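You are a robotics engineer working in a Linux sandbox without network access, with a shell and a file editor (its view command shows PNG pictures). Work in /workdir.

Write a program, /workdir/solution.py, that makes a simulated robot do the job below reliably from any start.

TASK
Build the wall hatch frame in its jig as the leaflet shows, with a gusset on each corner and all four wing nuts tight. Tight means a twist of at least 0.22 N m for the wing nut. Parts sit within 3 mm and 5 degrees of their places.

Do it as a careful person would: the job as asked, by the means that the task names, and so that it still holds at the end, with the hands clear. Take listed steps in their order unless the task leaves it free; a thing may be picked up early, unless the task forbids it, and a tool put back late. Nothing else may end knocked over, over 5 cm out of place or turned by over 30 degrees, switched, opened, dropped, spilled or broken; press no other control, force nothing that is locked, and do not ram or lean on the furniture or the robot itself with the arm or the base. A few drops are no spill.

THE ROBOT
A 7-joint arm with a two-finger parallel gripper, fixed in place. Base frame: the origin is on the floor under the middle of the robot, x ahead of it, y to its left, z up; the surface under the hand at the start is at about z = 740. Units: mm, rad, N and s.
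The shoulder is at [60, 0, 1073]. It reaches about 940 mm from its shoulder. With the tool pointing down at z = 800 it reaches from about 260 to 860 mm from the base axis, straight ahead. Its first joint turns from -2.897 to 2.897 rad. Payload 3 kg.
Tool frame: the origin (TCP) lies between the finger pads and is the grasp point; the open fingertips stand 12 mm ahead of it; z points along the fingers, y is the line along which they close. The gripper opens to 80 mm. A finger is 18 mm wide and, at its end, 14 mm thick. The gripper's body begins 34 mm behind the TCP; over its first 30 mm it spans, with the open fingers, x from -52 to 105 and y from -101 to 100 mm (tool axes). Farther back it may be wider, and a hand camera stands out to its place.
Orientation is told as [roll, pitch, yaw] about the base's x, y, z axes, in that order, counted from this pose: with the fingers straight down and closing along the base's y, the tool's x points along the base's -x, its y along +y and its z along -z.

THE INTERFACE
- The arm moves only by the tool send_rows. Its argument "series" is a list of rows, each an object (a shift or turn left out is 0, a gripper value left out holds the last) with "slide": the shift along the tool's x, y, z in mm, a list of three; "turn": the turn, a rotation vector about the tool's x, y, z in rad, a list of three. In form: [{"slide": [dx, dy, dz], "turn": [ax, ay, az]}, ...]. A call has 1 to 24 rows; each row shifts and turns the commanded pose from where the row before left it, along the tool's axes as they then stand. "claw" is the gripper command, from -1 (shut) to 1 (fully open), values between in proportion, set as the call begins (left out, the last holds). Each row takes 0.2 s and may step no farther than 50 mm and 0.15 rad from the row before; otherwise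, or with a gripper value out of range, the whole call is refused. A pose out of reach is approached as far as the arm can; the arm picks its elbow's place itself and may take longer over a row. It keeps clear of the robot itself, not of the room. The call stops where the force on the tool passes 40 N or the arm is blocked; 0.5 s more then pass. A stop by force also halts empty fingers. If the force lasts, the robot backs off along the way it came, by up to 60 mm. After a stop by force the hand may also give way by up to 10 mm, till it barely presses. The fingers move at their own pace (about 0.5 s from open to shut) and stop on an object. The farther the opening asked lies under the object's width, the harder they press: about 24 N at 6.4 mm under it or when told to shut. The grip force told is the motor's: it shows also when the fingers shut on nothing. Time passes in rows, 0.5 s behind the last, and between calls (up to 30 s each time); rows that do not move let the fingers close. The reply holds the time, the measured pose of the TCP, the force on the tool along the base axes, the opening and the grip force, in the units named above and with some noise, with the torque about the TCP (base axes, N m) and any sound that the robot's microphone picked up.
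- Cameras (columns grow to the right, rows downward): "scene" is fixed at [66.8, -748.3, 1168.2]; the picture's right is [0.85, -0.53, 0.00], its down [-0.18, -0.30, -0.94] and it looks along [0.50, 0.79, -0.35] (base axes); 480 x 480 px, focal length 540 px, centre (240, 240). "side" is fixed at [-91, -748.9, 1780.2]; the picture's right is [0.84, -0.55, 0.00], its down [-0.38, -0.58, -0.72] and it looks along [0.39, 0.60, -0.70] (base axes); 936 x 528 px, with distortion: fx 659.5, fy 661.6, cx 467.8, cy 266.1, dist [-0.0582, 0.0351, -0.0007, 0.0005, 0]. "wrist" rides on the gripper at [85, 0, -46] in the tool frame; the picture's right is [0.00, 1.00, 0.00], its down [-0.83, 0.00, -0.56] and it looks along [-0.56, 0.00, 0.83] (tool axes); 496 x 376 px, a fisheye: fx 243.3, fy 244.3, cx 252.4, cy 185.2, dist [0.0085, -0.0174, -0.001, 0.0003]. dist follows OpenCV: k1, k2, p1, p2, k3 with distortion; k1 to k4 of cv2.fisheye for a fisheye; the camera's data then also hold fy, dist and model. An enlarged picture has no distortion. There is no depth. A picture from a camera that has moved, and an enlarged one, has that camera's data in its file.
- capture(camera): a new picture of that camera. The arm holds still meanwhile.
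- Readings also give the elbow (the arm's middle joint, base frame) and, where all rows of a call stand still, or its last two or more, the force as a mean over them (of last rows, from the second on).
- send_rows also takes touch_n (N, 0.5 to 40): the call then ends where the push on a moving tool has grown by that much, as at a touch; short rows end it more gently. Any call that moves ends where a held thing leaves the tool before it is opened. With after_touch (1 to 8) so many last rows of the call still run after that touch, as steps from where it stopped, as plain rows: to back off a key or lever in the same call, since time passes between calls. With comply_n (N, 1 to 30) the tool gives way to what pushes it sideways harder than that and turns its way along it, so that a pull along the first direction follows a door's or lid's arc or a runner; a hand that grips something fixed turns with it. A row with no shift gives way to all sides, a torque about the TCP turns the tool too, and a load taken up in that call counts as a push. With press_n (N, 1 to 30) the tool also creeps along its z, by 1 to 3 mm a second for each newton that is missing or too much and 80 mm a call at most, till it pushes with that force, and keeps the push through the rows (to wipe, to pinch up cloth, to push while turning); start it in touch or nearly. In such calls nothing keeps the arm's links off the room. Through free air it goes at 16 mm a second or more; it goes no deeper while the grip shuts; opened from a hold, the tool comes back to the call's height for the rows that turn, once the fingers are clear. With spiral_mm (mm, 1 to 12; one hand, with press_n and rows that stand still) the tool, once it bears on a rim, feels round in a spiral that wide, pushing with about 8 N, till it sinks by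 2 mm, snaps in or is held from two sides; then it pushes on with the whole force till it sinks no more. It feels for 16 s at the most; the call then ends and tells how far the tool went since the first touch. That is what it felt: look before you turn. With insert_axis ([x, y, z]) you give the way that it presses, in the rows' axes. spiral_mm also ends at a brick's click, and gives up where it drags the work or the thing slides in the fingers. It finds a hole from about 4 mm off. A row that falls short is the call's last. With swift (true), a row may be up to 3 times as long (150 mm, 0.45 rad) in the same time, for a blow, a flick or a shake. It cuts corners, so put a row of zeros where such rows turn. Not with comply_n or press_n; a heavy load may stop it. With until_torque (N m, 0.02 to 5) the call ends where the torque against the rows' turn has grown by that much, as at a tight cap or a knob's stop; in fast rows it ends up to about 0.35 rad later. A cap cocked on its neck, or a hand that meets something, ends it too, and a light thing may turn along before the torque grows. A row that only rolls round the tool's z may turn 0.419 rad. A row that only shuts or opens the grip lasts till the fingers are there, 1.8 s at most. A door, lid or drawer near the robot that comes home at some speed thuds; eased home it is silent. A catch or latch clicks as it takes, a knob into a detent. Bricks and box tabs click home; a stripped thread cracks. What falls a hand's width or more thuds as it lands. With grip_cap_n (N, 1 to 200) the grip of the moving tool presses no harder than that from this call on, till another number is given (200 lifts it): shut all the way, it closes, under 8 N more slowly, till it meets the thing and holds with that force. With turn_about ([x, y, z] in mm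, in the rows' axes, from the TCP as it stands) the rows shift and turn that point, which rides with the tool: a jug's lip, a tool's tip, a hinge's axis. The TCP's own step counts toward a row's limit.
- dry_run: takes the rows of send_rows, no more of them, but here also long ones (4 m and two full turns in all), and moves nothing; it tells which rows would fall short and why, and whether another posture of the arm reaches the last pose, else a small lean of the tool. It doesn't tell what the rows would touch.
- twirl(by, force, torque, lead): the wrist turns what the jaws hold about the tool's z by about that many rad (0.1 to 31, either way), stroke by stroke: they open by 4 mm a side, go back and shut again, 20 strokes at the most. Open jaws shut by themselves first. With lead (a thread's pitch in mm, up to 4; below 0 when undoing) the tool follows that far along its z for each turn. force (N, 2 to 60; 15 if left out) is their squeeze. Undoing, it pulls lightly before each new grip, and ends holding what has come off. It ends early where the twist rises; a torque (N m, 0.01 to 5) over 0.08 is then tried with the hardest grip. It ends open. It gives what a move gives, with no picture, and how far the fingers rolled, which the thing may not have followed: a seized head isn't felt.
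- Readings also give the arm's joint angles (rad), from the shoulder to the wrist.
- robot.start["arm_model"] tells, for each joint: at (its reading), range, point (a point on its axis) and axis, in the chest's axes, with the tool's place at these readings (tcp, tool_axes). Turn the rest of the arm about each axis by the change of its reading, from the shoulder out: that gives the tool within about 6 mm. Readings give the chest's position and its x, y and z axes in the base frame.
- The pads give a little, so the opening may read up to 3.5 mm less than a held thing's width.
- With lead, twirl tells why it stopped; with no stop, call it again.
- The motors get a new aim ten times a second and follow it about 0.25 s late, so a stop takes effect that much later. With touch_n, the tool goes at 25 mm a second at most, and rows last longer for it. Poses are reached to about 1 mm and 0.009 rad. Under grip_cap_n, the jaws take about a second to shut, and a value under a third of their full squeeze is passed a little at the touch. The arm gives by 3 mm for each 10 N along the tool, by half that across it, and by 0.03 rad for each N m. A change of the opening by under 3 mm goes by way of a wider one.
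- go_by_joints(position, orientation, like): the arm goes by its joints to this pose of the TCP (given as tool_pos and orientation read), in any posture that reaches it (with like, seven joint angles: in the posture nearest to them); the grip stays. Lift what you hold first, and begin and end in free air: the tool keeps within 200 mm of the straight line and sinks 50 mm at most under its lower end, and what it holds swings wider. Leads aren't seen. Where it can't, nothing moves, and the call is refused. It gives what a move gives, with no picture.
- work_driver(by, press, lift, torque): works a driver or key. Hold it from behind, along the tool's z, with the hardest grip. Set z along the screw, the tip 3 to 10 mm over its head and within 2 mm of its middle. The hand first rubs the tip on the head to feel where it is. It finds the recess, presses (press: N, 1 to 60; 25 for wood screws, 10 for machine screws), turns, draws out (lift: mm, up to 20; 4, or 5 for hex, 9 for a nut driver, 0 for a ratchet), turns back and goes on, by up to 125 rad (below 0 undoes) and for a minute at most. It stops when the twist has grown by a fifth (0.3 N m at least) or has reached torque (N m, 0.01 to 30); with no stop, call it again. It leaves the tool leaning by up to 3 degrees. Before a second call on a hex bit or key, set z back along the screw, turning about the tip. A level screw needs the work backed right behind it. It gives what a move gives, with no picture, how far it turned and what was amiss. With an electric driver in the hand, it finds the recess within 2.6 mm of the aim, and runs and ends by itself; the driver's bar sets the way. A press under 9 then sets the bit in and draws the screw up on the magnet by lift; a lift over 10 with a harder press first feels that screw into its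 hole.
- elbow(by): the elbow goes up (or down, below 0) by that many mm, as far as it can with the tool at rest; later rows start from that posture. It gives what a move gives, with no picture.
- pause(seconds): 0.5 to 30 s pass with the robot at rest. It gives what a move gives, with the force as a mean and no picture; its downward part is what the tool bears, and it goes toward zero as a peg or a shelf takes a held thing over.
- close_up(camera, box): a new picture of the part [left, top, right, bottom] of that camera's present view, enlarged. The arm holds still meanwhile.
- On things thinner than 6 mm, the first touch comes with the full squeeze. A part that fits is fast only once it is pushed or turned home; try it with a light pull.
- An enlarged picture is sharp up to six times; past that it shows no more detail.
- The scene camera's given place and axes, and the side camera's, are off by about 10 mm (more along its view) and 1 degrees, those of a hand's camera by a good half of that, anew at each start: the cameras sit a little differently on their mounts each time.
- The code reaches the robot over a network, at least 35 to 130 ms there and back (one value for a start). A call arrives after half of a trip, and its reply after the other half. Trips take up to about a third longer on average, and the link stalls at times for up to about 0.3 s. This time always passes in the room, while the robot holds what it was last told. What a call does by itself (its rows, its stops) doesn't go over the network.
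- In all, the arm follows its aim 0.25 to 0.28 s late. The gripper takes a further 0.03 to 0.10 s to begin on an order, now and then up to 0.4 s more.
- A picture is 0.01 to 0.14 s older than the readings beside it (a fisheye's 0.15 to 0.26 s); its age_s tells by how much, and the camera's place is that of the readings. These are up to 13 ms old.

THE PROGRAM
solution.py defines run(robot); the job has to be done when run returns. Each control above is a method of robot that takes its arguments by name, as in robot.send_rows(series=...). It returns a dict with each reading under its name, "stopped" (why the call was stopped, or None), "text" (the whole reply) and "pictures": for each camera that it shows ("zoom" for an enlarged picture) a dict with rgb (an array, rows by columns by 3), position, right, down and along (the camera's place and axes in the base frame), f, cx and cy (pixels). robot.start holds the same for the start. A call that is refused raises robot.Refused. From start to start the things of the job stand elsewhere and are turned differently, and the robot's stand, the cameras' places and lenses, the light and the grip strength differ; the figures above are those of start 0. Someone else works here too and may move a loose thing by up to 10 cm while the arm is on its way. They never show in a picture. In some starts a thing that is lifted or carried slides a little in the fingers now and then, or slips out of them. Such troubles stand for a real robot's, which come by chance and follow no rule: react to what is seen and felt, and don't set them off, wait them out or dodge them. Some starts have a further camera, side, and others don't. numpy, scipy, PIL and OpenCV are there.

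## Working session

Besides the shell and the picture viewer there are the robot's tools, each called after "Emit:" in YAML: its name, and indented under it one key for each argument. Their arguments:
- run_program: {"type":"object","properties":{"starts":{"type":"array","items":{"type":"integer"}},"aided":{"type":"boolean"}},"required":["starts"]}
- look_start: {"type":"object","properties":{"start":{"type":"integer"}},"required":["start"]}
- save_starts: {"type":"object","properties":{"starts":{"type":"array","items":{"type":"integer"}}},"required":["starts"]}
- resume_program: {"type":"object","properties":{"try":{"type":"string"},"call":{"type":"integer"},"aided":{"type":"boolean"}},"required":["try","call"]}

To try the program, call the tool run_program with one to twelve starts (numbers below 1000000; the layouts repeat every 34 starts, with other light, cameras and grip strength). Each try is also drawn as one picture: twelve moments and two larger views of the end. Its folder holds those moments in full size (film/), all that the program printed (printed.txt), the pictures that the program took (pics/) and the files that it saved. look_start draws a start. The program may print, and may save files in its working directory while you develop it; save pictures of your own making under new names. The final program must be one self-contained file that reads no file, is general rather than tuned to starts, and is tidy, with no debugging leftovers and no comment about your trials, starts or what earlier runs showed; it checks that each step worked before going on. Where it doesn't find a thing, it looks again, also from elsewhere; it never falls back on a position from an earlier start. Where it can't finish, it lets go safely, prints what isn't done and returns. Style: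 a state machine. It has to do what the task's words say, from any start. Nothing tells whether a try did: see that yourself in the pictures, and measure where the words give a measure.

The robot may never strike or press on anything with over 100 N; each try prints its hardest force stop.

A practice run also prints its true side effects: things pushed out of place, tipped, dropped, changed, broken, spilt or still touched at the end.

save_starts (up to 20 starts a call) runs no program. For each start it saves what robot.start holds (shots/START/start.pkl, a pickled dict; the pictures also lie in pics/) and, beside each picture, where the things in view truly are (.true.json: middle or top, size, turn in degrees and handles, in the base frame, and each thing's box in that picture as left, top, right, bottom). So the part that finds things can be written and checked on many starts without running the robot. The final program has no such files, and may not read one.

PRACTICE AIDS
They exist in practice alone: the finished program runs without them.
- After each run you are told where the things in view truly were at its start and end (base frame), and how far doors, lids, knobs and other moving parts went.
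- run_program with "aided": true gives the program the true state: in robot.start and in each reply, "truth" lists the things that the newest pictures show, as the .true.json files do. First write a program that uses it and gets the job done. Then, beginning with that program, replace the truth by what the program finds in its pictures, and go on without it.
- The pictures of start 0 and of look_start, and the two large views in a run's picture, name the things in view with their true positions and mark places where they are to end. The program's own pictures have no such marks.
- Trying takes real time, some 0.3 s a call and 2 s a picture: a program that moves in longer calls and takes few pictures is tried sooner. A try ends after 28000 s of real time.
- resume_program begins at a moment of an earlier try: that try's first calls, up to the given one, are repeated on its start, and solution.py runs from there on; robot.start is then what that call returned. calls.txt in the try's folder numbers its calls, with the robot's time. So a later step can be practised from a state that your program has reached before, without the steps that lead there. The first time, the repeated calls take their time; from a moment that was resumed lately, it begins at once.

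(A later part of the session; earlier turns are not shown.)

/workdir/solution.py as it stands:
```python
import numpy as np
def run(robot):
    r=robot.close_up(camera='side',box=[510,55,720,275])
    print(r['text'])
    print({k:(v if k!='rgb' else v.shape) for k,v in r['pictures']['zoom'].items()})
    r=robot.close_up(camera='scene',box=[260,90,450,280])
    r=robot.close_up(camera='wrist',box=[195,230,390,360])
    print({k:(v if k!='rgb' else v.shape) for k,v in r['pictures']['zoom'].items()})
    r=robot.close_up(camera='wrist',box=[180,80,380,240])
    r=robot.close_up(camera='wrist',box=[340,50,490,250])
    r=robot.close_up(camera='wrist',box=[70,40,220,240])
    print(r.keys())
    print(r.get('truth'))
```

View /workdir/runs/003_start0/pics/001_zoom.png

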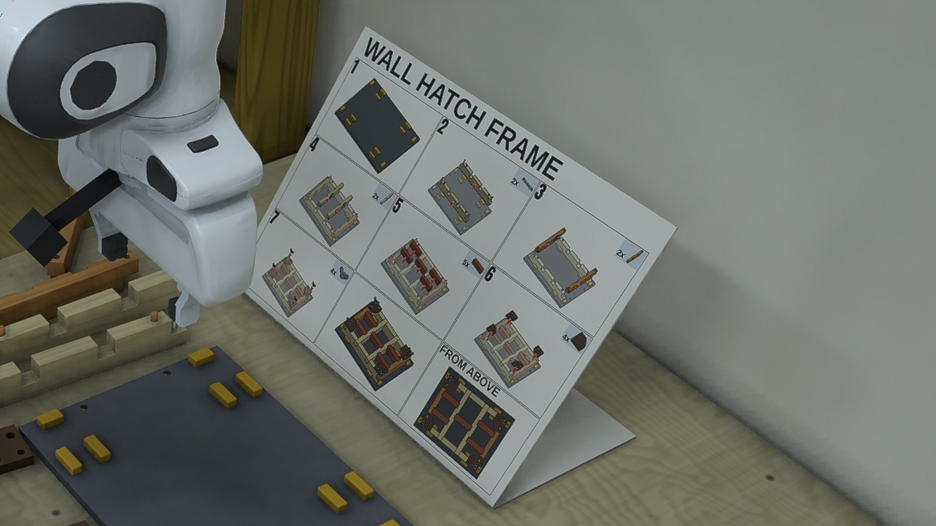

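View /workdir/runs/003_start0/pics/003_zoom.png

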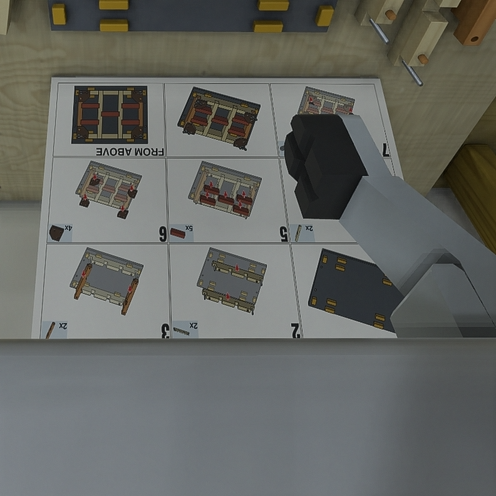

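View /workdir/runs/003_start0/pics/004_zoom.png

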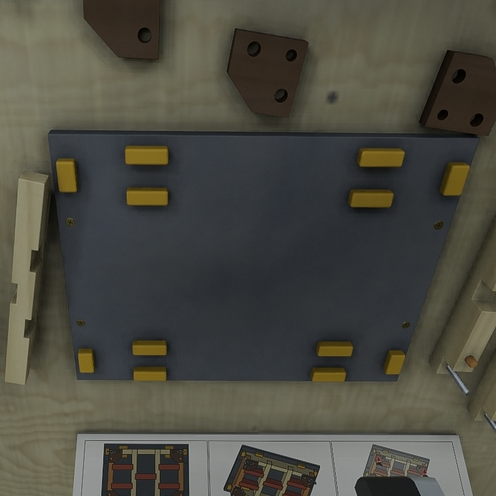

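View /workdir/runs/003_start0/film.png

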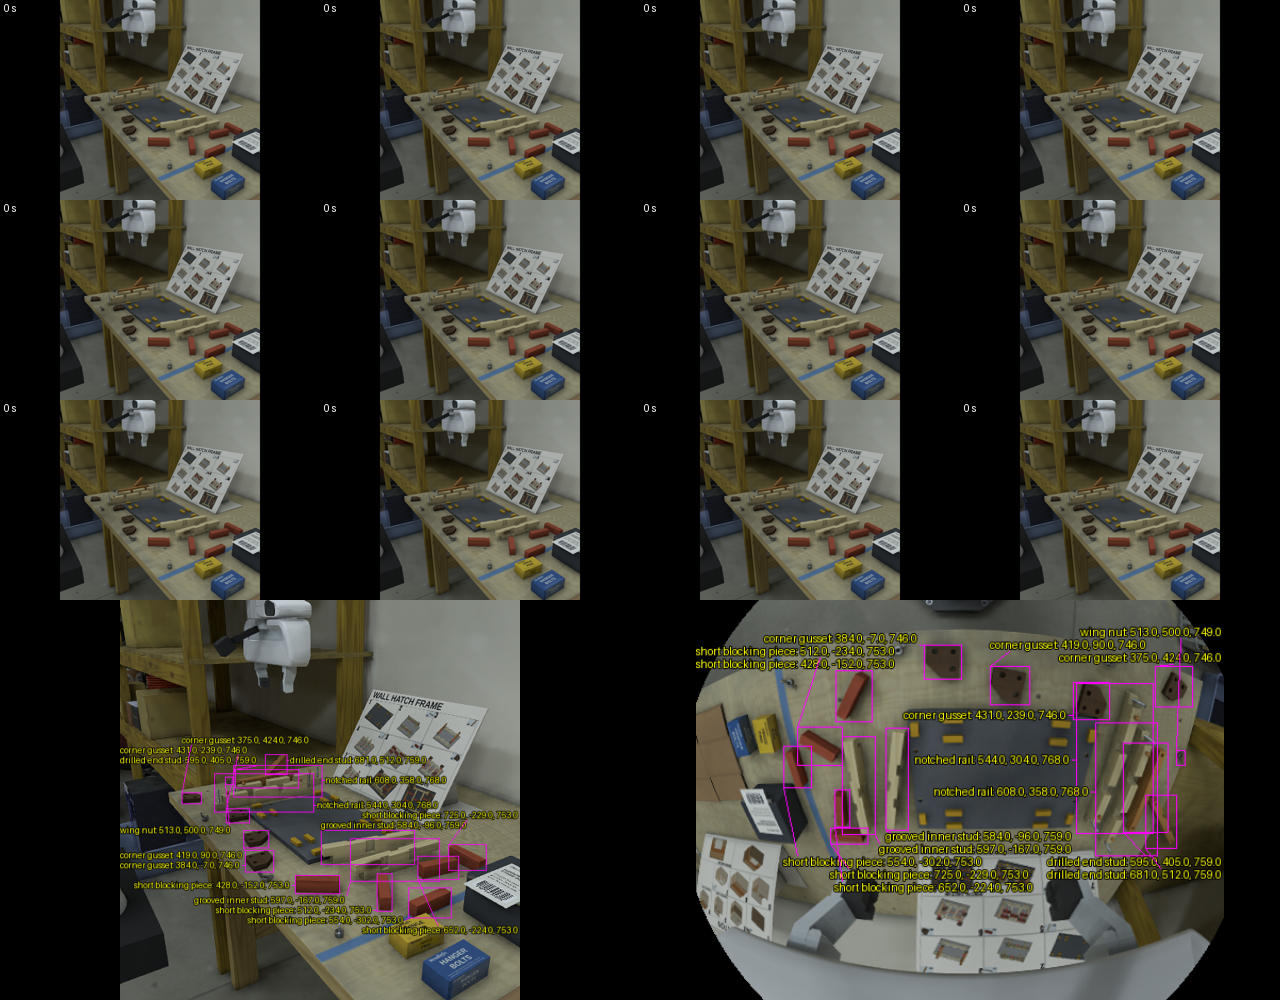

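```bash
cd /workdir; cat > dev/lib0.py <<'E'
import numpy as np, cv2, pickle, json
from scipy.spatial.transform import Rotation as Rot
R0=np.diag([-1.,1.,-1.])
def rot_of(o): return Rot.from_euler('xyz',o).as_matrix()@R0
def down(yaw,pitch=0.,roll=0.):
    return Rot.from_euler('xyz',[roll,pitch,yaw]).as_matrix()@R0
class Arm:
    def __init__(s,robot):
        s.robot=robot; s.take(robot.start); s.shots=[]
    def take(s,r):
        s.r=r
        if 'tool_pos' in r:
            s.p=np.array(r['tool_pos'],float); s.R=rot_of(r['orientation']); s.last=r
        return r
    def rows(s,p0,Ra,p,R,step=45.,turn=0.14):
        rv=Rot.from_matrix(Ra.T@R).as_rotvec()
        n=max(1,int(np.ceil(max(np.linalg.norm(p-p0)/step,np.linalg.norm(rv)/turn))))
        out=[];Rc=Ra
        for i in range(n):
            out.append({'slide':[float(v) for v in Rc.T@(p-p0)/n],'turn':[float(v) for v in rv/n]})
            Rc=Rc@Rot.from_rotvec(rv/n).as_matrix()
        return out
    def go(s,p,R=None,step=45.,turn=0.14,**kw):
        p=np.array(p,float); R=s.R if R is None else R
        rows=s.rows(s.p,s.R,p,R,step,turn)
        for i in range(0,len(rows),24):
            r=s.take(s.robot.send_rows(series=rows[i:i+24],**kw))
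            if r['stopped']: break
        return r
    def show(s,tag=''):
        r=s.last
        print(tag,'t',r['time'],'p',r['tool_pos'],'o',r['orientation'],'F',r['contact_force'],'T',r['wrist_torque'],'w',r['width'],r['finger_force'],'q',r['joint angles'],r['stopped'])
    def cap(s,cam='wrist'):
        r=s.take(s.robot.capture(camera=cam)); return r['pictures'][cam]
    def zoom(s,box,cam='wrist'):
        r=s.robot.close_up(camera=cam,box=[int(round(b)) for b in box]); return r['pictures']['zoom']
def project(c,P):
    P=np.atleast_2d(P)-c['position']
    x,y,z=P@c['right'],P@c['down'],P@c['along']
    if c.get('model')=='fisheye':
        r=np.hypot(x,y)+1e-9; th=np.arctan2(r,z); k=c['dist']; t2=th*th
        d=th*(1+t2*(k[0]+t2*(k[1]+t2*(k[2]+t2*k[3]))))/r
        return np.stack([c['cx']+c['f']*x*d,c['cy']+c['fy']*y*d],-1)
    return np.stack([c['cx']+c['f']*x/z,c['cy']+c.get('fy',c['f'])*y/z],-1)
CAM=np.array([85.,0,-46.])
def look_pose(target,dist,yaw,tilt):
    """tilt: camera axis from vertical (rad), toward the yaw direction"""
    R=down(yaw,-(tilt-np.arctan2(.56,.83)))
    al=R@np.array([-.56,0,.83]); al/=np.linalg.norm(al)
    return np.array(target,float)-al*dist-R@CAM,R
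E
cat > dev/t1.py <<'E'
def run(robot):
    a=Arm(robot)
    p,R=look_pose([820,115,870],260,0,np.radians(60))
    r=a.go(p,R); print(r['text']); print(r['pictures'].keys()); a.show(str(p))
    c=a.cap(); print(a.r['text'])
    for j in range(3):
        for i in range(3):
            cx,cy=252+(i-1)*85,185+(j-1)*70
            a.zoom([cx-50,cy-45,cx+50,cy+45])
    for tgt in ([544,304,768],[620,450,760],[584,-130,759],[419,90,746],[513,500,749],[590,100,745]):
        a.go(a.p*[1,1,0]+[0,0,980])
        p,R=look_pose(tgt,260,0,np.radians(10))
        a.go(p,R); a.show(str(p))
        c=a.cap()
        a.zoom([252-130,185-130,252+130,185+100])
E
cat dev/lib0.py dev/t1.py > solution.py
```

```text
(no output)
```

Emit:
run_program:
  starts: [0]
  aided: true

```text
start 0: the program ran to its end; ended at 24 s after 35 calls; force stops 0; side effects: none; picture: runs/004_start0/film.png
truly, at the start (base frame, mm): notched rail middle [544.0, 304.0, 768.0], turned -4.0 degrees; drilled end stud middle [595.0, 405.0, 759.0], turned 0.0 degrees; grooved inner stud middle [584.0, -96.0, 759.0], turned 168.0 degrees; notched rail middle [608.0, 358.0, 768.0], turned 179.0 degrees; drilled end stud middle [681.0, 512.0, 759.0], turned 48.0 degrees; grooved inner stud middle [597.0, -167.0, 759.0], turned -3.0 degrees; short blocking piece middle [428.0, -152.0, 753.0], turned -35.0 degrees; short blocking piece middle [554.0, -302.0, 753.0], turned 1.0 degrees; short blocking piece middle [725.0, -229.0, 753.0], turned 90.0 degrees; short blocking piece middle [512.0, -234.0, 753.0], turned 55.0 degrees; short blocking piece middle [652.0, -224.0, 753.0], turned -11.0 degrees; corner gusset middle [431.0, 239.0, 746.0], turned 83.0 degrees; corner gusset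 middle [375.0, 424.0, 746.0], turned -21.0 degrees; corner gusset middle [419.0, 90.0, 746.0], turned -98.0 degrees; corner gusset middle [384.0, -7.0, 746.0], turned -92.0 degrees; wing nut middle [513.0, 500.0, 749.0], turned 22.0 degrees
truly, at the end (base frame, mm): notched rail middle [544.0, 304.0, 768.0], turned -4.0 degrees; drilled end stud middle [595.0, 405.0, 759.0], turned 0.0 degrees; grooved inner stud middle [584.0, -96.0, 759.0], turned 168.0 degrees; notched rail middle [608.0, 358.0, 768.0], turned 179.0 degrees; drilled end stud middle [681.0, 512.0, 759.0], turned 48.0 degrees; grooved inner stud middle [597.0, -167.0, 759.0], turned -3.0 degrees; short blocking piece middle [428.0, -152.0, 753.0], turned -35.0 degrees; short blocking piece middle [554.0, -302.0, 753.0], turned 1.0 degrees; short blocking piece middle [725.0, -229.0, 753.0], turned 90.0 degrees; short blocking piece middle [512.0, -234.0, 753.0], turned 55.0 degrees; short blocking piece middle [652.0, -224.0, 753.0], turned -11.0 degrees; corner gusset middle [431.0, 239.0, 746.0], turned 83.0 degrees; corner gusset middle [375.0, 424.0, 746.0], turned -21.0 degrees; corner gusset middle [419.0, 90.0, 746.0], turned -98.0 degrees; corner gusset middle [384.0, -7.0, 746.0], turned -92.0 degrees; wing nut middle [513.0, 500.0, 749.0], turned 22.0 degrees
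time: 2.0
tool_pos: [690.8, 114.7, 999.5]
orientation: [0.002, -0.447, -0.004]
contact_force: [0.6, -0.3, 0.4]
wrist_torque: [-0.03, 0.06, 0.02]
width: 80.4
finger_force: 0.1
joint angles: [0.096, 0.208, 0.079, 2.152, -0.262, 0.353, 0.4]
elbow: [203.6, 18.0, 1363.0]
joints allow a turn about the tool's z of: [2.618, -4.538]
chest position: [0.1, 0.1, 1073.0]
chest axes: [[1.0, 0.0, -0.0001], [0.0, 1.0, 0.0], [0.0001, 0.0, 1.0]]
dict_keys([])
[691.39542696 115.         995.90439415] t 2.0 p [690.8, 114.7, 999.5] o [0.002, -0.447, -0.004] F [0.6, -0.3, 0.4] T [-0.03, 0.06, 0.02] w 80.4 0.1 q [0.096, 0.208, 0.079, 2.152, -0.262, 0.353, 0.4] None
taken
[557.7829354 304.        947.4466031] t 5.7 p [557.2, 305.1, 948.9] o [0.0, 0.412, 0.0] F [-0.4, -0.3, 0.2] T [-0.01, 0.02, 0.01] w 80.4 0.0 q [0.243, 0.463, 0.286, 1.733, 0.079, 1.323, 0.489] None
[633.7829354 450.        939.4466031] t 8.3 p [634.7, 447.4, 942.2] o [-0.002, 0.42, -0.003] F [0.0, 0.4, 0.7] T [-0.03, 0.0, 0.0] w 80.4 0.2 q [0.524, 1.225, 0.264, 0.426, 0.003, 1.843, 0.66] None
[ 597.7829354 -130.         938.4466031] t 13.2 p [599.0, -127.5, 937.2] o [0.002, 0.422, 0.004] F [-0.9, -0.1, 1.3] T [-0.03, 0.0, -0.01] w 80.4 0.1 q [-0.15, 0.41, -0.061, 1.815, -0.063, 1.33, -0.187] None
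[432.7829354  90.        925.4466031] t 16.3 p [430.0, 90.2, 927.2] o [-0.002, 0.426, 0.002] F [-0.1, -0.6, -0.7] T [-0.01, 0.01, 0.0] w 80.4 0.1 q [0.075, -0.03, 0.129, 2.468, 0.094, 1.124, 0.141] None
[526.7829354 500.        928.4466031] t 20.0 p [531.6, 501.1, 926.8] o [-0.002, 0.426, -0.001] F [-0.3, -0.3, -0.4] T [0.01, -0.01, 0.0] w 80.4 0.0 q [0.527, 0.822, 0.318, 1.22, 0.065, 1.435, 0.766] None
[603.7829354 100.        924.4466031] t 23.8 p [606.6, 105.3, 928.5] o [0.028, 0.395, 0.014] F [0.6, 0.7, 0.6] T [-0.04, 0.01, 0.01] w 80.4 0.0 q [0.045, 0.415, 0.131, 1.838, 0.038, 1.278, 0.148] None
```

```bash
cd /workdir; ls runs/004_start0/pics | grep png; cat > dev/mo.py <<'E'
import sys,cv2,numpy as np
out=sys.argv[1]; nc=int(sys.argv[2]); fl=sys.argv[3:]
rot=False
if fl[0]=='-r': rot=True; fl=fl[1:]
ims=[cv2.imread(f) for f in fl]
if rot: ims=[i[::-1,::-1].copy() for i in ims]
h=max(i.shape[0] for i in ims); w=max(i.shape[1] for i in ims)
nr=(len(ims)+nc-1)//nc
m=np.zeros((h*nr,w*nc,3),np.uint8)
for k,i in enumerate(ims):
    cv2.putText(i,fl[k].split('/')[-1][:-4],(4,14),0,0.45,(0,255,255),1)
    m[k//nc*h:k//nc*h+i.shape[0],k%nc*w:k%nc*w+i.shape[1]]=i
cv2.imwrite(out,m)
E
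python3 dev/mo.py dev/m.png 3 -r $(ls runs/004_start0/pics/*zoom.png | head -9 | tac); python3 dev/mo.py dev/m2.png 3 $(ls runs/004_start0/pics/*zoom.png | tail -6)
```

```text
000_scene.png
000_side.png
000_wrist.png
002_wrist.png
003_zoom.png
004_zoom.png
005_zoom.png
006_zoom.png
007_zoom.png
008_zoom.png
009_zoom.png
010_zoom.png
011_zoom.png
015_wrist.png
016_zoom.png
019_wrist.png
020_zoom.png
024_wrist.png
025_zoom.png
028_wrist.png
029_zoom.png
033_wrist.png
034_zoom.png
037_wrist.png
038_zoom.png
```

View /workdir/dev/m.png

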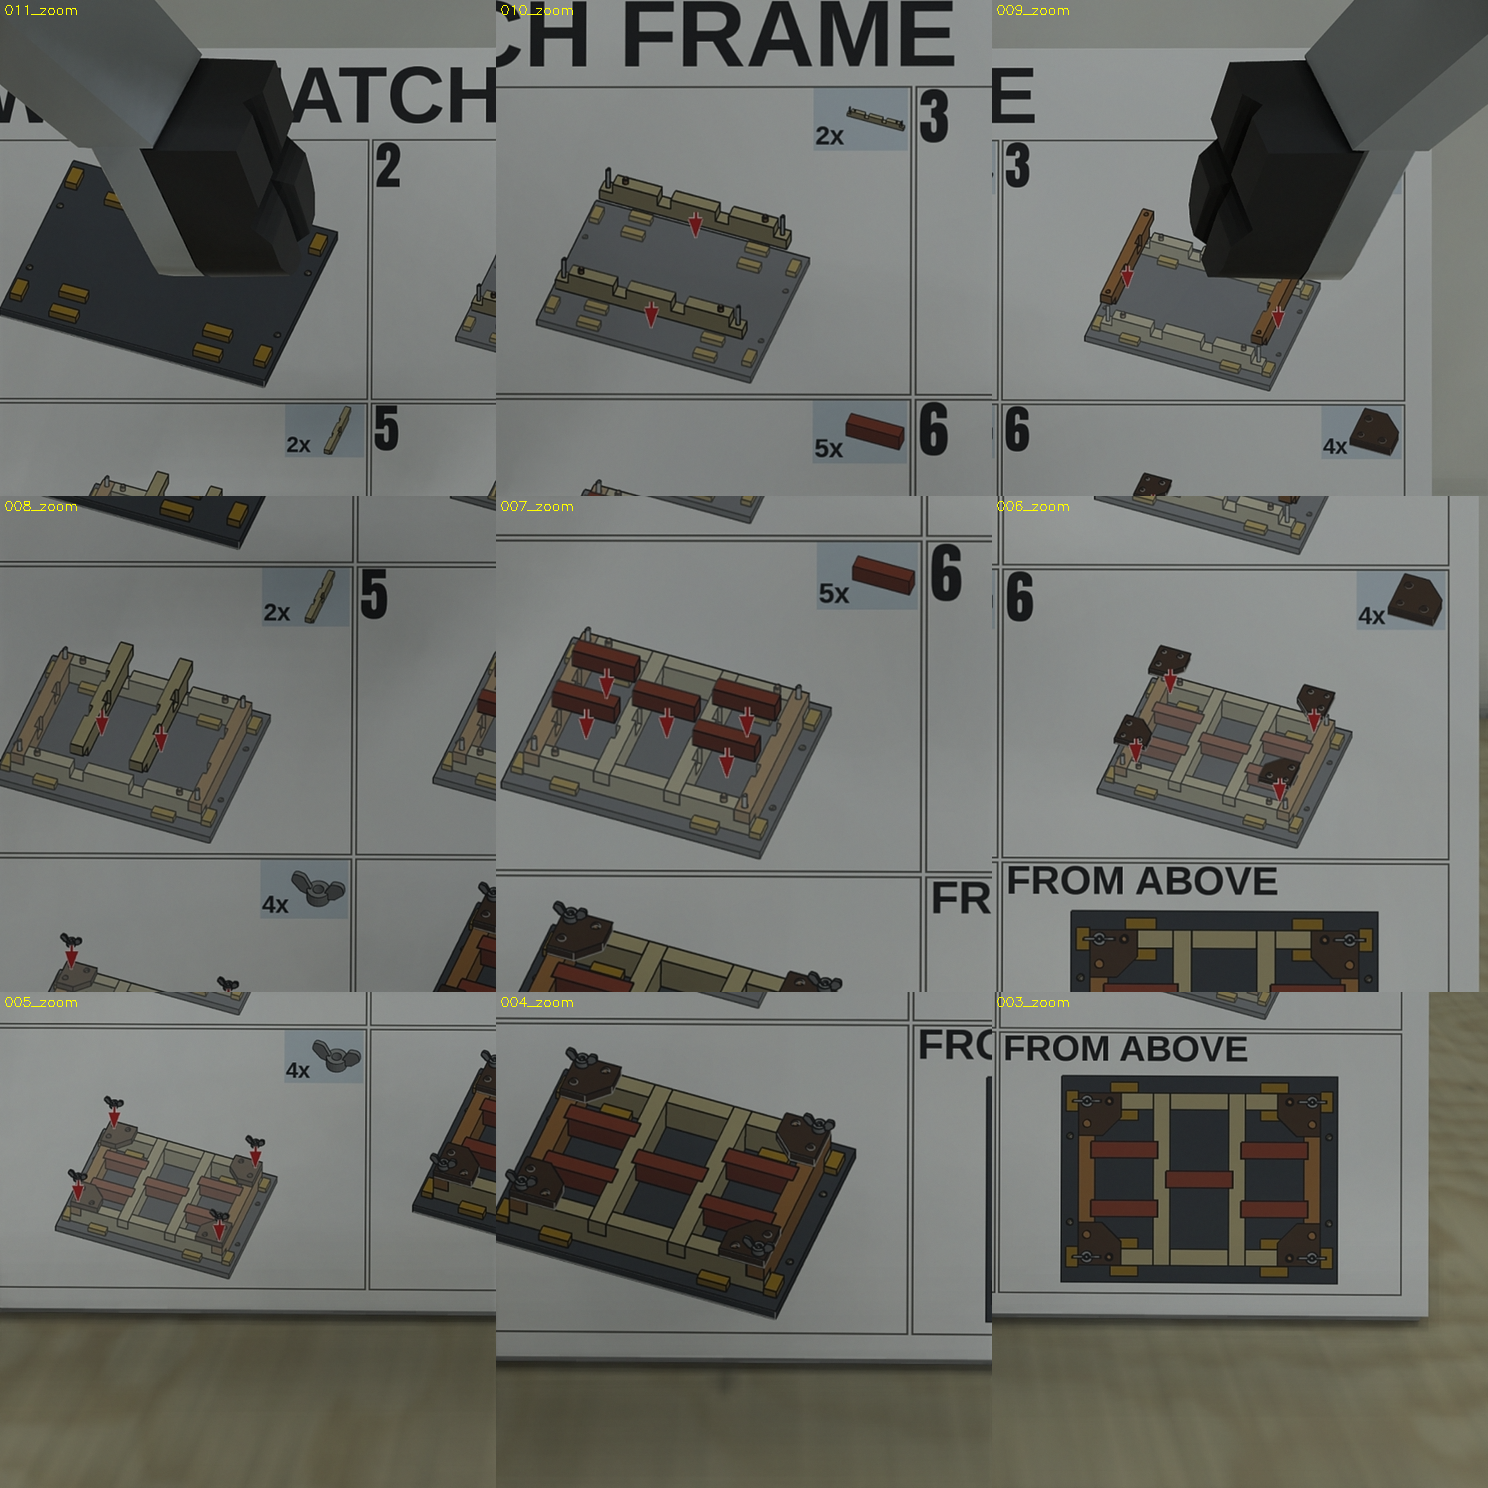

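View /workdir/dev/m2.png

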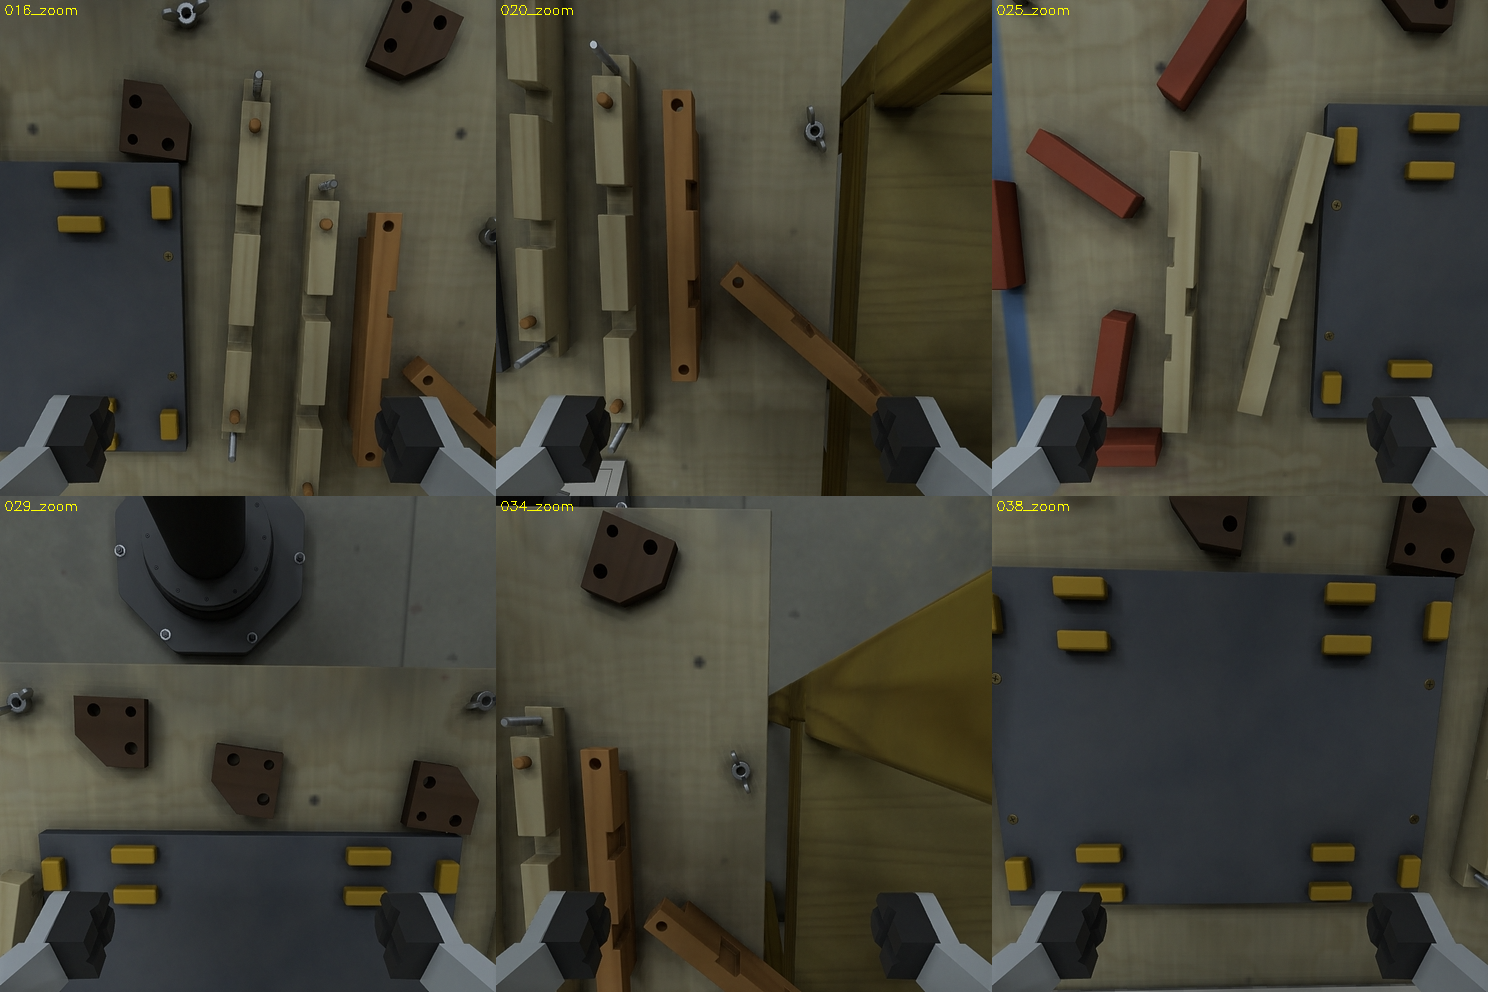

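```bash
cd /workdir; cat > dev/t2.py <<'E'
def run(robot):
    a=Arm(robot)
    data=[]
    Z={'slide':[0,0,0]}
    def go(p,R):
        p=np.array(p,float)
        rows=a.rows(a.p,a.R,p,R,35,0.12)+[Z,Z,Z]
        for i in range(0,len(rows),24): a.take(robot.send_rows(series=rows[i:i+24]))
        e=lambda: (np.round(a.p-p,1),np.round(Rot.from_matrix(a.R@R.T).as_rotvec(),4))
        s=str(e())
        a.take(robot.pause(seconds=0.5)); s+=str(e())
        a.take(robot.send_rows(series=a.rows(a.p,a.R,p,R)+[Z,Z])); s+=str(e())
        print(s,a.last['joint angles'],a.last['stopped'])
    def shot(tag,box):
        z=a.zoom(box); data.append(dict(tag=tag,pic=z,p=a.p.copy(),R=a.R.copy(),q=a.last['joint angles']))
    J=[585,95,750]
    for yaw,tilt,d in ((0,15,300),(0,34,280),(-90,25,300),(-45,34,300),(45,34,300),(90,25,300),(170,5,330)):
        p,R=look_pose(J,d,np.radians(yaw),np.radians(tilt))
        if yaw==170: p,R=look_pose([560,95,750],d,np.radians(yaw),np.radians(20))
        go(p,R)
        shot('jig',[252-130,185-130,252+130,185+110])
        c=a.cap(); data.append(dict(tag='fish',pic=c,p=a.p.copy(),R=a.R.copy(),q=a.last['joint angles']))
    go([500,95,1000],down(1.5))
    for tag,tgt,yaw,tilt,d,h in (
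        ('rail',[430,312,768],90,45,190,60),('rail',[430,312,768],0,20,190,60),('rail',[544,304,768],90,40,260,130),('rail',[650,296,768],90,45,190,60),
        ('end',[595,405,770],0,20,250,100),('end',[595,405,770],-60,25,250,100),('end',[595,405,770],60,45,250,100),
        ('nut',[360,260,749],0,34,180,45),('nut',[360,260,749],70,55,180,45),('nut',[360,260,749],-45,55,180,45),('nut',[360,260,749],0,5,190,45),
        ('gus',[419,90,752],0,5,190,50),('gus',[419,90,752],45,45,180,50),
        ('cleat',[480,190,755],0,5,200,90),('cleat',[480,190,755],0,50,200,90),('cleat',[480,190,755],80,50,200,90),
        ('inner',[584,-96,770],-90,50,220,110),('inner',[597,-167,770],90,45,240,110),('inner',[590,-130,770],0,15,240,110),
        ('block',[428,-152,760],20,45,190,70),('block',[428,-152,760],-35,10,190,70)):
        p,R=look_pose(tgt,d,np.radians(yaw),np.radians(tilt))
        go(p,R)
        shot(tag,[252-h,185-h,252+h,185+h])
    a.take(robot.send_rows(series=[Z],claw=-0.3))
    shot('finger',[152,200,352,376])
    for cam,box in (('side',None),):
        c=a.cap(cam)
        u=project(dict(c,model='x'),a.p+[0,0,50])[0]
        z=a.zoom([u[0]-110,u[1]-80,u[0]+110,u[1]+80],cam)
    pickle.dump(data,open('geo0.pkl','wb'))
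E
cat dev/lib0.py dev/t2.py > solution.py
```

```text
(no output)
```

Emit:
run_program:
  starts: [0]

```text
start 0: the program ran to its end; ended at 173 s after 129 calls; force stops 0; side effects: none; picture: runs/005_start0/film.png
truly, at the start (base frame, mm): notched rail middle [544.0, 304.0, 768.0], turned -4.0 degrees; drilled end stud middle [595.0, 405.0, 759.0], turned 0.0 degrees; grooved inner stud middle [584.0, -96.0, 759.0], turned 168.0 degrees; notched rail middle [608.0, 358.0, 768.0], turned 179.0 degrees; drilled end stud middle [681.0, 512.0, 759.0], turned 48.0 degrees; grooved inner stud middle [597.0, -167.0, 759.0], turned -3.0 degrees; short blocking piece middle [428.0, -152.0, 753.0], turned -35.0 degrees; short blocking piece middle [554.0, -302.0, 753.0], turned 1.0 degrees; short blocking piece middle [725.0, -229.0, 753.0], turned 90.0 degrees; short blocking piece middle [512.0, -234.0, 753.0], turned 55.0 degrees; short blocking piece middle [652.0, -224.0, 753.0], turned -11.0 degrees; corner gusset middle [431.0, 239.0, 746.0], turned 83.0 degrees; corner gusset middle [375.0, 424.0, 746.0], turned -21.0 degrees; corner gusset middle [419.0, 90.0, 746.0], turned -98.0 degrees; corner gusset middle [384.0, -7.0, 746.0], turned -92.0 degrees; wing nut middle [513.0, 500.0, 749.0], turned 22.0 degrees
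truly, at the end (base frame, mm): notched rail middle [544.0, 304.0, 768.0], turned -4.0 degrees; drilled end stud middle [595.0, 405.0, 759.0], turned 0.0 degrees; grooved inner stud middle [584.0, -96.0, 759.0], turned 168.0 degrees; notched rail middle [608.0, 358.0, 768.0], turned 179.0 degrees; drilled end stud middle [681.0, 512.0, 759.0], turned 48.0 degrees; grooved inner stud middle [597.0, -167.0, 759.0], turned -3.0 degrees; short blocking piece middle [428.0, -152.0, 753.0], turned -35.0 degrees; short blocking piece middle [554.0, -302.0, 753.0], turned 1.0 degrees; short blocking piece middle [725.0, -229.0, 753.0], turned 90.0 degrees; short blocking piece middle [512.0, -234.0, 753.0], turned 55.0 degrees; short blocking piece middle [652.0, -224.0, 753.0], turned -11.0 degrees; corner gusset middle [431.0, 239.0, 746.0], turned 83.0 degrees; corner gusset middle [375.0, 424.0, 746.0], turned -21.0 degrees; corner gusset middle [419.0, 90.0, 746.0], turned -98.0 degrees; corner gusset middle [384.0, -7.0, 746.0], turned -92.0 degrees; wing nut middle [513.0, 500.0, 749.0], turned 22.0 degrees
0.001 ])) [1.597, 0.492, -1.042, 2.295, 0.71, 1.215, 0.04] None
(array([0.6, 0.1, 0.4]), array([ 0.0018, -0.0013,  0.001 ]))(array([0.6, 0.1, 0.4]), array([ 0.0018, -0.0013,  0.001 ]))(array([0.6, 0.1, 0.4]), array([ 0.0018, -0.0013,  0.001 ])) [1.344, 0.553, -1.155, 2.316, 0.593, 1.227, -0.272] None
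(array([-1.4,  0.1,  0.3]), array([ 0.0015, -0.0015, -0.0014]))(array([-1.4,  0.1,  0.4]), array([ 0.0015, -0.0015, -0.0014]))(array([ 0.3,  0.5, -0.5]), array([ 0.0015, -0.0015, -0.0014])) [2.423, 0.14, -2.04, 2.911, 1.065, 0.229, -1.429] None
(array([-0.5, -0.5, -1.1]), array([ 0.    , -0.0003,  0.    ]))(array([-0.5, -0.5, -1.1]), array([ 0.    , -0.0003,  0.    ]))(array([ 0.3,  0.3, -0.3]), array([ 0.    , -0.0003,  0.    ])) [1.203, 0.628, -0.937, 2.007, 0.62, 1.358, -0.091] None
(array([-0.1, -0.2, -2. ]), array([ 0.    ,  0.0031, -0.002 ]))(array([-0.2, -0.2, -2. ]), array([ 0.    ,  0.0031, -0.002 ]))(array([0.3, 0.5, 0.9]), array([ 0.    ,  0.0031, -0.002 ])) [2.066, 0.26, -1.347, 2.8, 0.691, 0.101, 0.073] None
(array([-0.6,  1.1,  1.9]), array([-0.0033, -0.0063, -0.0002]))(array([-0.6,  1.1,  1.9]), array([-0.0033, -0.0063, -0.0002]))(array([-1.3, -0.5, -0.2]), array([ 0.0018, -0.0003, -0.0003])) [1.044, 0.086, -0.71, 2.649, 0.833, 0.412, -1.826] None
(array([ 2.2, -0.2,  0.4]), array([-0.0039, -0.    ,  0.0048]))(array([ 2.2, -0.2,  0.4]), array([-0.0029, -0.    ,  0.0068]))(array([-0.3, -0. , -0.7]), array([-0.0039,  0.0019, -0.0028])) [1.354, 0.913, -1.332, 2.251, 0.845, 0.852, 1.059] None
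(array([ -7.2, 111.9, -11.6]), array([0.0082, 0.0679, 1.6408]))(array([ -7.2, 111.9, -11.6]), array([0.0082, 0.0679, 1.6408]))(array([ -7.7, 111.1, -11.6]), array([0.0085, 0.0678, 1.6308])) [0.963, 1.719, -1.728, 1.937, 1.424, 1.861, 2.075] None
(array([-0.4,  0.2,  0.8]), array([ 0.0066, -0.0037,  0.0027]))(array([-0.4,  0.1,  0.8]), array([ 0.0066, -0.0037,  0.0027]))(array([ 0.5, -0.4, -0. ]), array([-0.    ,  0.0003,  0.002 ])) [0.902, 1.063, -1.41, 1.862, 0.862, 1.518, -0.815] None
(array([-1.8,  0.5,  0.4]), array([-0.0018, -0.0008, -0.0024]))(array([-1.7,  0.4,  0.4]), array([-0.0018, -0.0008, -0.0024]))(array([1.2, 0.6, 0.4]), array([-0.0018, -0.0008, -0.0024])) [1.318, 0.792, -1.611, 2.77, 1.436, 0.906, -1.833] None
(array([-0.3, -1. , -0.4]), array([0.0051, 0.0074, 0.0019]))(array([-0.2, -1.2, -0.4]), array([0.004 , 0.0057, 0.0019]))(array([ 0.8,  0.7, -0.4]), array([-0.0012, -0.0016,  0.0019])) [0.927, 1.007, -1.422, 2.267, 0.963, 1.47, -0.536] None
```

```bash
cd /workdir; sed 's/array//g' runs/005_start0/printed.txt | cut -c1-260; ls runs/005_start0; python3 dev/mo.py dev/m.png 4 $(ls runs/005_start0/pics/*zoom.png | head -12 ); python3 dev/mo.py dev/m2.png 4 $(ls runs/005_start0/pics/*zoom.png | sed -n 13,29p); ls runs/005_start0/pics/*zoom.png | tail -1
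```

```text
(([-0.2,  0.8,  0.4]), ([-0.0019,  0.0053, -0.0013]))(([-0.2,  0.7,  0.5]), ([-0.0019,  0.0053, -0.0013]))(([-0.1,  0.3, -0.4]), ([ 0.0019, -0.0067, -0.0006])) [0.103, 0.22, 0.066, 2.014, 0.044, 1.229, 0.148] None
(([-0.8, -0.1,  2.8]), ([ 0.    , -0.0001,  0.005 ]))(([-0.8, -0.1,  2.7]), ([ 0.    , -0.0001,  0.005 ]))(([-0.7,  0. , -1.9]), ([ 0.    ,  0.0019, -0.003 ])) [0.124, -0.033, 0.082, 2.506, 0.003, 0.67, 0.208] None
(([ 0.9, -1.3, -0.7]), ([-0.0022,  0.0049,  0.0006]))(([ 0.9, -1.3, -0.7]), ([-0.0022,  0.0049,  0.0006]))(([ 0.2, -0.6,  0.3]), ([ 0.0018, -0.0069,  0.0007])) [0.169, 0.113, 0.068, 2.239, 0.211, 0.757, 1.655] None
(([ 1.1,  2.1, -0. ]), ([0.0013, 0.0013, 0.0004]))(([ 1.1,  2.1, -0. ]), ([0.0013, 0.0013, 0.0004]))(([ 0.8, -0.3,  0.2]), ([0.0013, 0.0013, 0.0004])) [0.199, 0.007, 0.117, 2.396, 0.002, 0.74, 1.101] None
(([-0.7, -0.5,  1.6]), ([-0.0056,  0.0013, -0.0014]))(([-0.7, -0.5,  1.6]), ([-0.0056,  0.0013, -0.0014]))(([-1.1,  0.3, -0.9]), ([ 0.0008, -0.0036, -0.0014])) [0.112, -0.059, -0.033, 2.484, -0.002, 0.714, -0.703] None
(([ 0.6,  0.6, -0.9]), ([0.0042, 0.    , 0.0032]))(([ 0.6,  0.5, -0.8]), ([0.0042, 0.    , 0.0032]))(([0.8, 0.3, 0.6]), ([-0.0018,  0.004 , -0.0024])) [0.131, 0.094, -0.007, 2.246, -0.211, 0.836, -1.3] None
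(([-1.1, -1. , -1. ]), ([ 0.0026, -0.002 ,  0.0007]))(([-1.1, -0.9, -1.1]), ([ 0.0026, -0.002 ,  0.0007]))(([-0.2, -0.1,  0.2]), ([-0.0045,  0.0023,  0.0007])) [0.12, 0.007, 0.051, 2.342, -0.159, 0.569, -2.672] None
(([-0.1, -0.8,  0.1]), ([-0.0004, -0.005 , -0.001 ]))(([-0.1, -0.9,  0. ]), ([-0.0003, -0.004 , -0.001 ]))(([ 0.2,  0.5, -0.4]), ([ 0.0033,  0.0038, -0.001 ])) [0.103, -0.195, 0.108, 2.487, 0.035, 0.85, -1.312] None
(([0.6, 0. , 0.6]), ([-0.0039, -0.002 ,  0.0018]))(([0.6, 0. , 0.7]), ([-0.0029, -0.002 ,  0.0028]))(([ 0.8, -0.4, -0.5]), ([-0.0029, -0.002 ,  0.0028])) [0.326, 0.093, 0.298, 2.599, 0.36, 0.363, -1.283] None
(([-1.9,  1. ,  1. ]), ([ 0.002 ,  0.0055, -0.0055]))(([-1.9,  1. ,  0.9]), ([ 0.002 ,  0.0055, -0.0055]))(([ 0.3, -0.8, -0.2]), ([-0.0019, -0.0005,  0.0005])) [0.517, 0.225, 0.136, 2.29, 0.155, 0.829, 0.534] None
(([ 0. , -0. , -1.9]), ([0.0034, 0.    , 0.0032]))(([ 0. , -0. , -1.9]), ([0.0034, 0.    , 0.0022]))(([ 0. , -0. ,  0.2]), ([0.0034, 0.    , 0.0022])) [0.229, 0.147, 0.19, 2.297, 0.115, 0.66, -1.246] None
(([-2.3, -1.3, -1.9]), ([-0.0019, -0.0049, -0.0077]))(([-2.3, -1.2, -1.8]), ([-0.0019, -0.0049, -0.0077]))(([0.8, 0.9, 0.9]), ([0.0041, 0.0039, 0.001 ])) [0.192, 0.52, 0.199, 1.911, 0.14, 0.658, -1.318] None
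(([ 3.5, -1.4,  1.1]), ([-0.0068,  0.0015,  0.0047]))(([ 3.5, -1.4,  1.2]), ([-0.0068,  0.0015,  0.0047]))(([-0.4, -0.5,  0.2]), ([-0.    , -0.0035, -0.003 ])) [0.691, 0.585, -0.084, 1.541, 0.197, 1.222, 0.534] None
(([-1.8,  0.9,  0.5]), ([ 0.0058, -0.0024,  0.0044]))(([-1.9,  0.9,  0.4]), ([ 0.004 , -0.0034,  0.0044]))(([-0.2,  0.2,  0.7]), ([-0.0029,  0.0006, -0.0055])) [0.846, 0.524, -0.218, 1.698, 0.328, 0.935, 1.515] None
(([ 0.6,  1.3, -0.5]), ([0.0016, 0.0025, 0.0044]))(([ 0.6,  1.3, -0.5]), ([0.0016, 0.0025, 0.0044]))(([0.1, 0.2, 0.3]), ([0.0016, 0.0025, 0.0044])) [0.52, 0.283, 0.065, 2.178, 0.145, 0.517, -0.592] None
(([-0.5, -1.5, -2.6]), ([-0.002 , -0.0051, -0.003 ]))(([-0.5, -1.5, -2.7]), ([-0.002 , -0.0051, -0.003 ]))(([ 0.4, -0.3,  0.8]), ([ 0.003 ,  0.0039, -0.004 ])) [0.752, 0.0, -0.012, 2.775, 0.012, 0.367, 0.731] None
(([-2.2,  1.2,  2. ]), ([-0.0019, -0.0013,  0.0016]))(([-2.1,  1.1,  2. ]), ([-0.0019, -0.0013,  0.0016]))(([ 0.6,  0.5, -0.3]), ([-0.0019, -0.0013,  0.0016])) [0.817, 0.021, -0.012, 2.803, 1.695, 0.145, -2.089] None
(([ 1.3,  0. , -1.5]), ([ 0.0009, -0.0018, -0.0009]))(([ 1.3,  0.1, -1.4]), ([ 0.0009, -0.0018, -0.0009]))(([-0.7,  0. ,  0.4]), ([ 0.0009, -0.0018, -0.0009])) [2.527, 0.85, -1.316, 2.634, 0.894, 0.644, 1.206] None
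(([ 0.5, -0.2,  0.2]), ([-0.0017,  0.0047,  0.001 ]))(([ 0.5, -0.2,  0.2]), ([-0.0017,  0.0037,  0.001 ]))(([ 0.5, -0.2,  0.2]), ([-0.0017,  0.0037,  0.001 ])) [1.597, 0.492, -1.042, 2.295, 0.71, 1.215, 0.04] None
(([0.6, 0.1, 0.4]), ([ 0.0018, -0.0013,  0.001 ]))(([0.6, 0.1, 0.4]), ([ 0.0018, -0.0013,  0.001 ]))(([0.6, 0.1, 0.4]), ([ 0.0018, -0.0013,  0.001 ])) [1.344, 0.553, -1.155, 2.316, 0.593, 1.227, -0.272] None
(([-1.4,  0.1,  0.3]), ([ 0.0015, -0.0015, -0.0014]))(([-1.4,  0.1,  0.4]), ([ 0.0015, -0.0015, -0.0014]))(([ 0.3,  0.5, -0.5]), ([ 0.0015, -0.0015, -0.0014])) [2.423, 0.14, -2.04, 2.911, 1.065, 0.229, -1.429] None
(([-0.5, -0.5, -1.1]), ([ 0.    , -0.0003,  0.    ]))(([-0.5, -0.5, -1.1]), ([ 0.    , -0.0003,  0.    ]))(([ 0.3,  0.3, -0.3]), ([ 0.    , -0.0003,  0.    ])) [1.203, 0.628, -0.937, 2.007, 0.62, 1.358, -0.091] None
(([-0.1, -0.2, -2. ]), ([ 0.    ,  0.0031, -0.002 ]))(([-0.2, -0.2, -2. ]), ([ 0.    ,  0.0031, -0.002 ]))(([0.3, 0.5, 0.9]), ([ 0.    ,  0.0031, -0.002 ])) [2.066, 0.26, -1.347, 2.8, 0.691, 0.101, 0.073] None
(([-0.6,  1.1,  1.9]), ([-0.0033, -0.0063, -0.0002]))(([-0.6,  1.1,  1.9]), ([-0.0033, -0.0063, -0.0002]))(([-1.3, -0.5, -0.2]), ([ 0.0018, -0.0003, -0.0003])) [1.044, 0.086, -0.71, 2.649, 0.833, 0.412, -1.826] None
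(([ 2.2, -0.2,  0.4]), ([-0.0039, -0.    ,  0.0048]))(([ 2.2, -0.2,  0.4]), ([-0.0029, -0.    ,  0.0068]))(([-0.3, -0. , -0.7]), ([-0.0039,  0.0019, -0.0028])) [1.354, 0.913, -1.332, 2.251, 0.845, 0.852, 1.059] None
(([ -7.2, 111.9, -11.6]), ([0.0082, 0.0679, 1.6408]))(([ -7.2, 111.9, -11.6]), ([0.0082, 0.0679, 1.6408]))(([ -7.7, 111.1, -11.6]), ([0.0085, 0.0678, 1.6308])) [0.963, 1.719, -1.728, 1.937, 1.424, 1.861, 2.075] None
(([-0.4,  0.2,  0.8]), ([ 0.0066, -0.0037,  0.0027]))(([-0.4,  0.1,  0.8]), ([ 0.0066, -0.0037,  0.0027]))(([ 0.5, -0.4, -0. ]), ([-0.    ,  0.0003,  0.002 ])) [0.902, 1.063, -1.41, 1.862, 0.862, 1.518, -0.815] None
(([-1.8,  0.5,  0.4]), ([-0.0018, -0.0008, -0.0024]))(([-1.7,  0.4,  0.4]), ([-0.0018, -0.0008, -0.0024]))(([1.2, 0.6, 0.4]), ([-0.0018, -0.0008, -0.0024])) [1.318, 0.792, -1.611, 2.77, 1.436, 0.906, -1.833] None
(([-0.3, -1. , -0.4]), ([0.0051, 0.0074, 0.0019]))(([-0.2, -1.2, -0.4]), ([0.004 , 0.0057, 0.0019]))(([ 0.8,  0.7, -0.4]), ([-0.0012, -0.0016,  0.0019])) [0.927, 1.007, -1.422, 2.267, 0.963, 1.47, -0.536] None
calls.txt
film
film.png
geo0.pkl
pics
printed.txt
solution.py
runs/005_start0/pics/155_zoom.png
```

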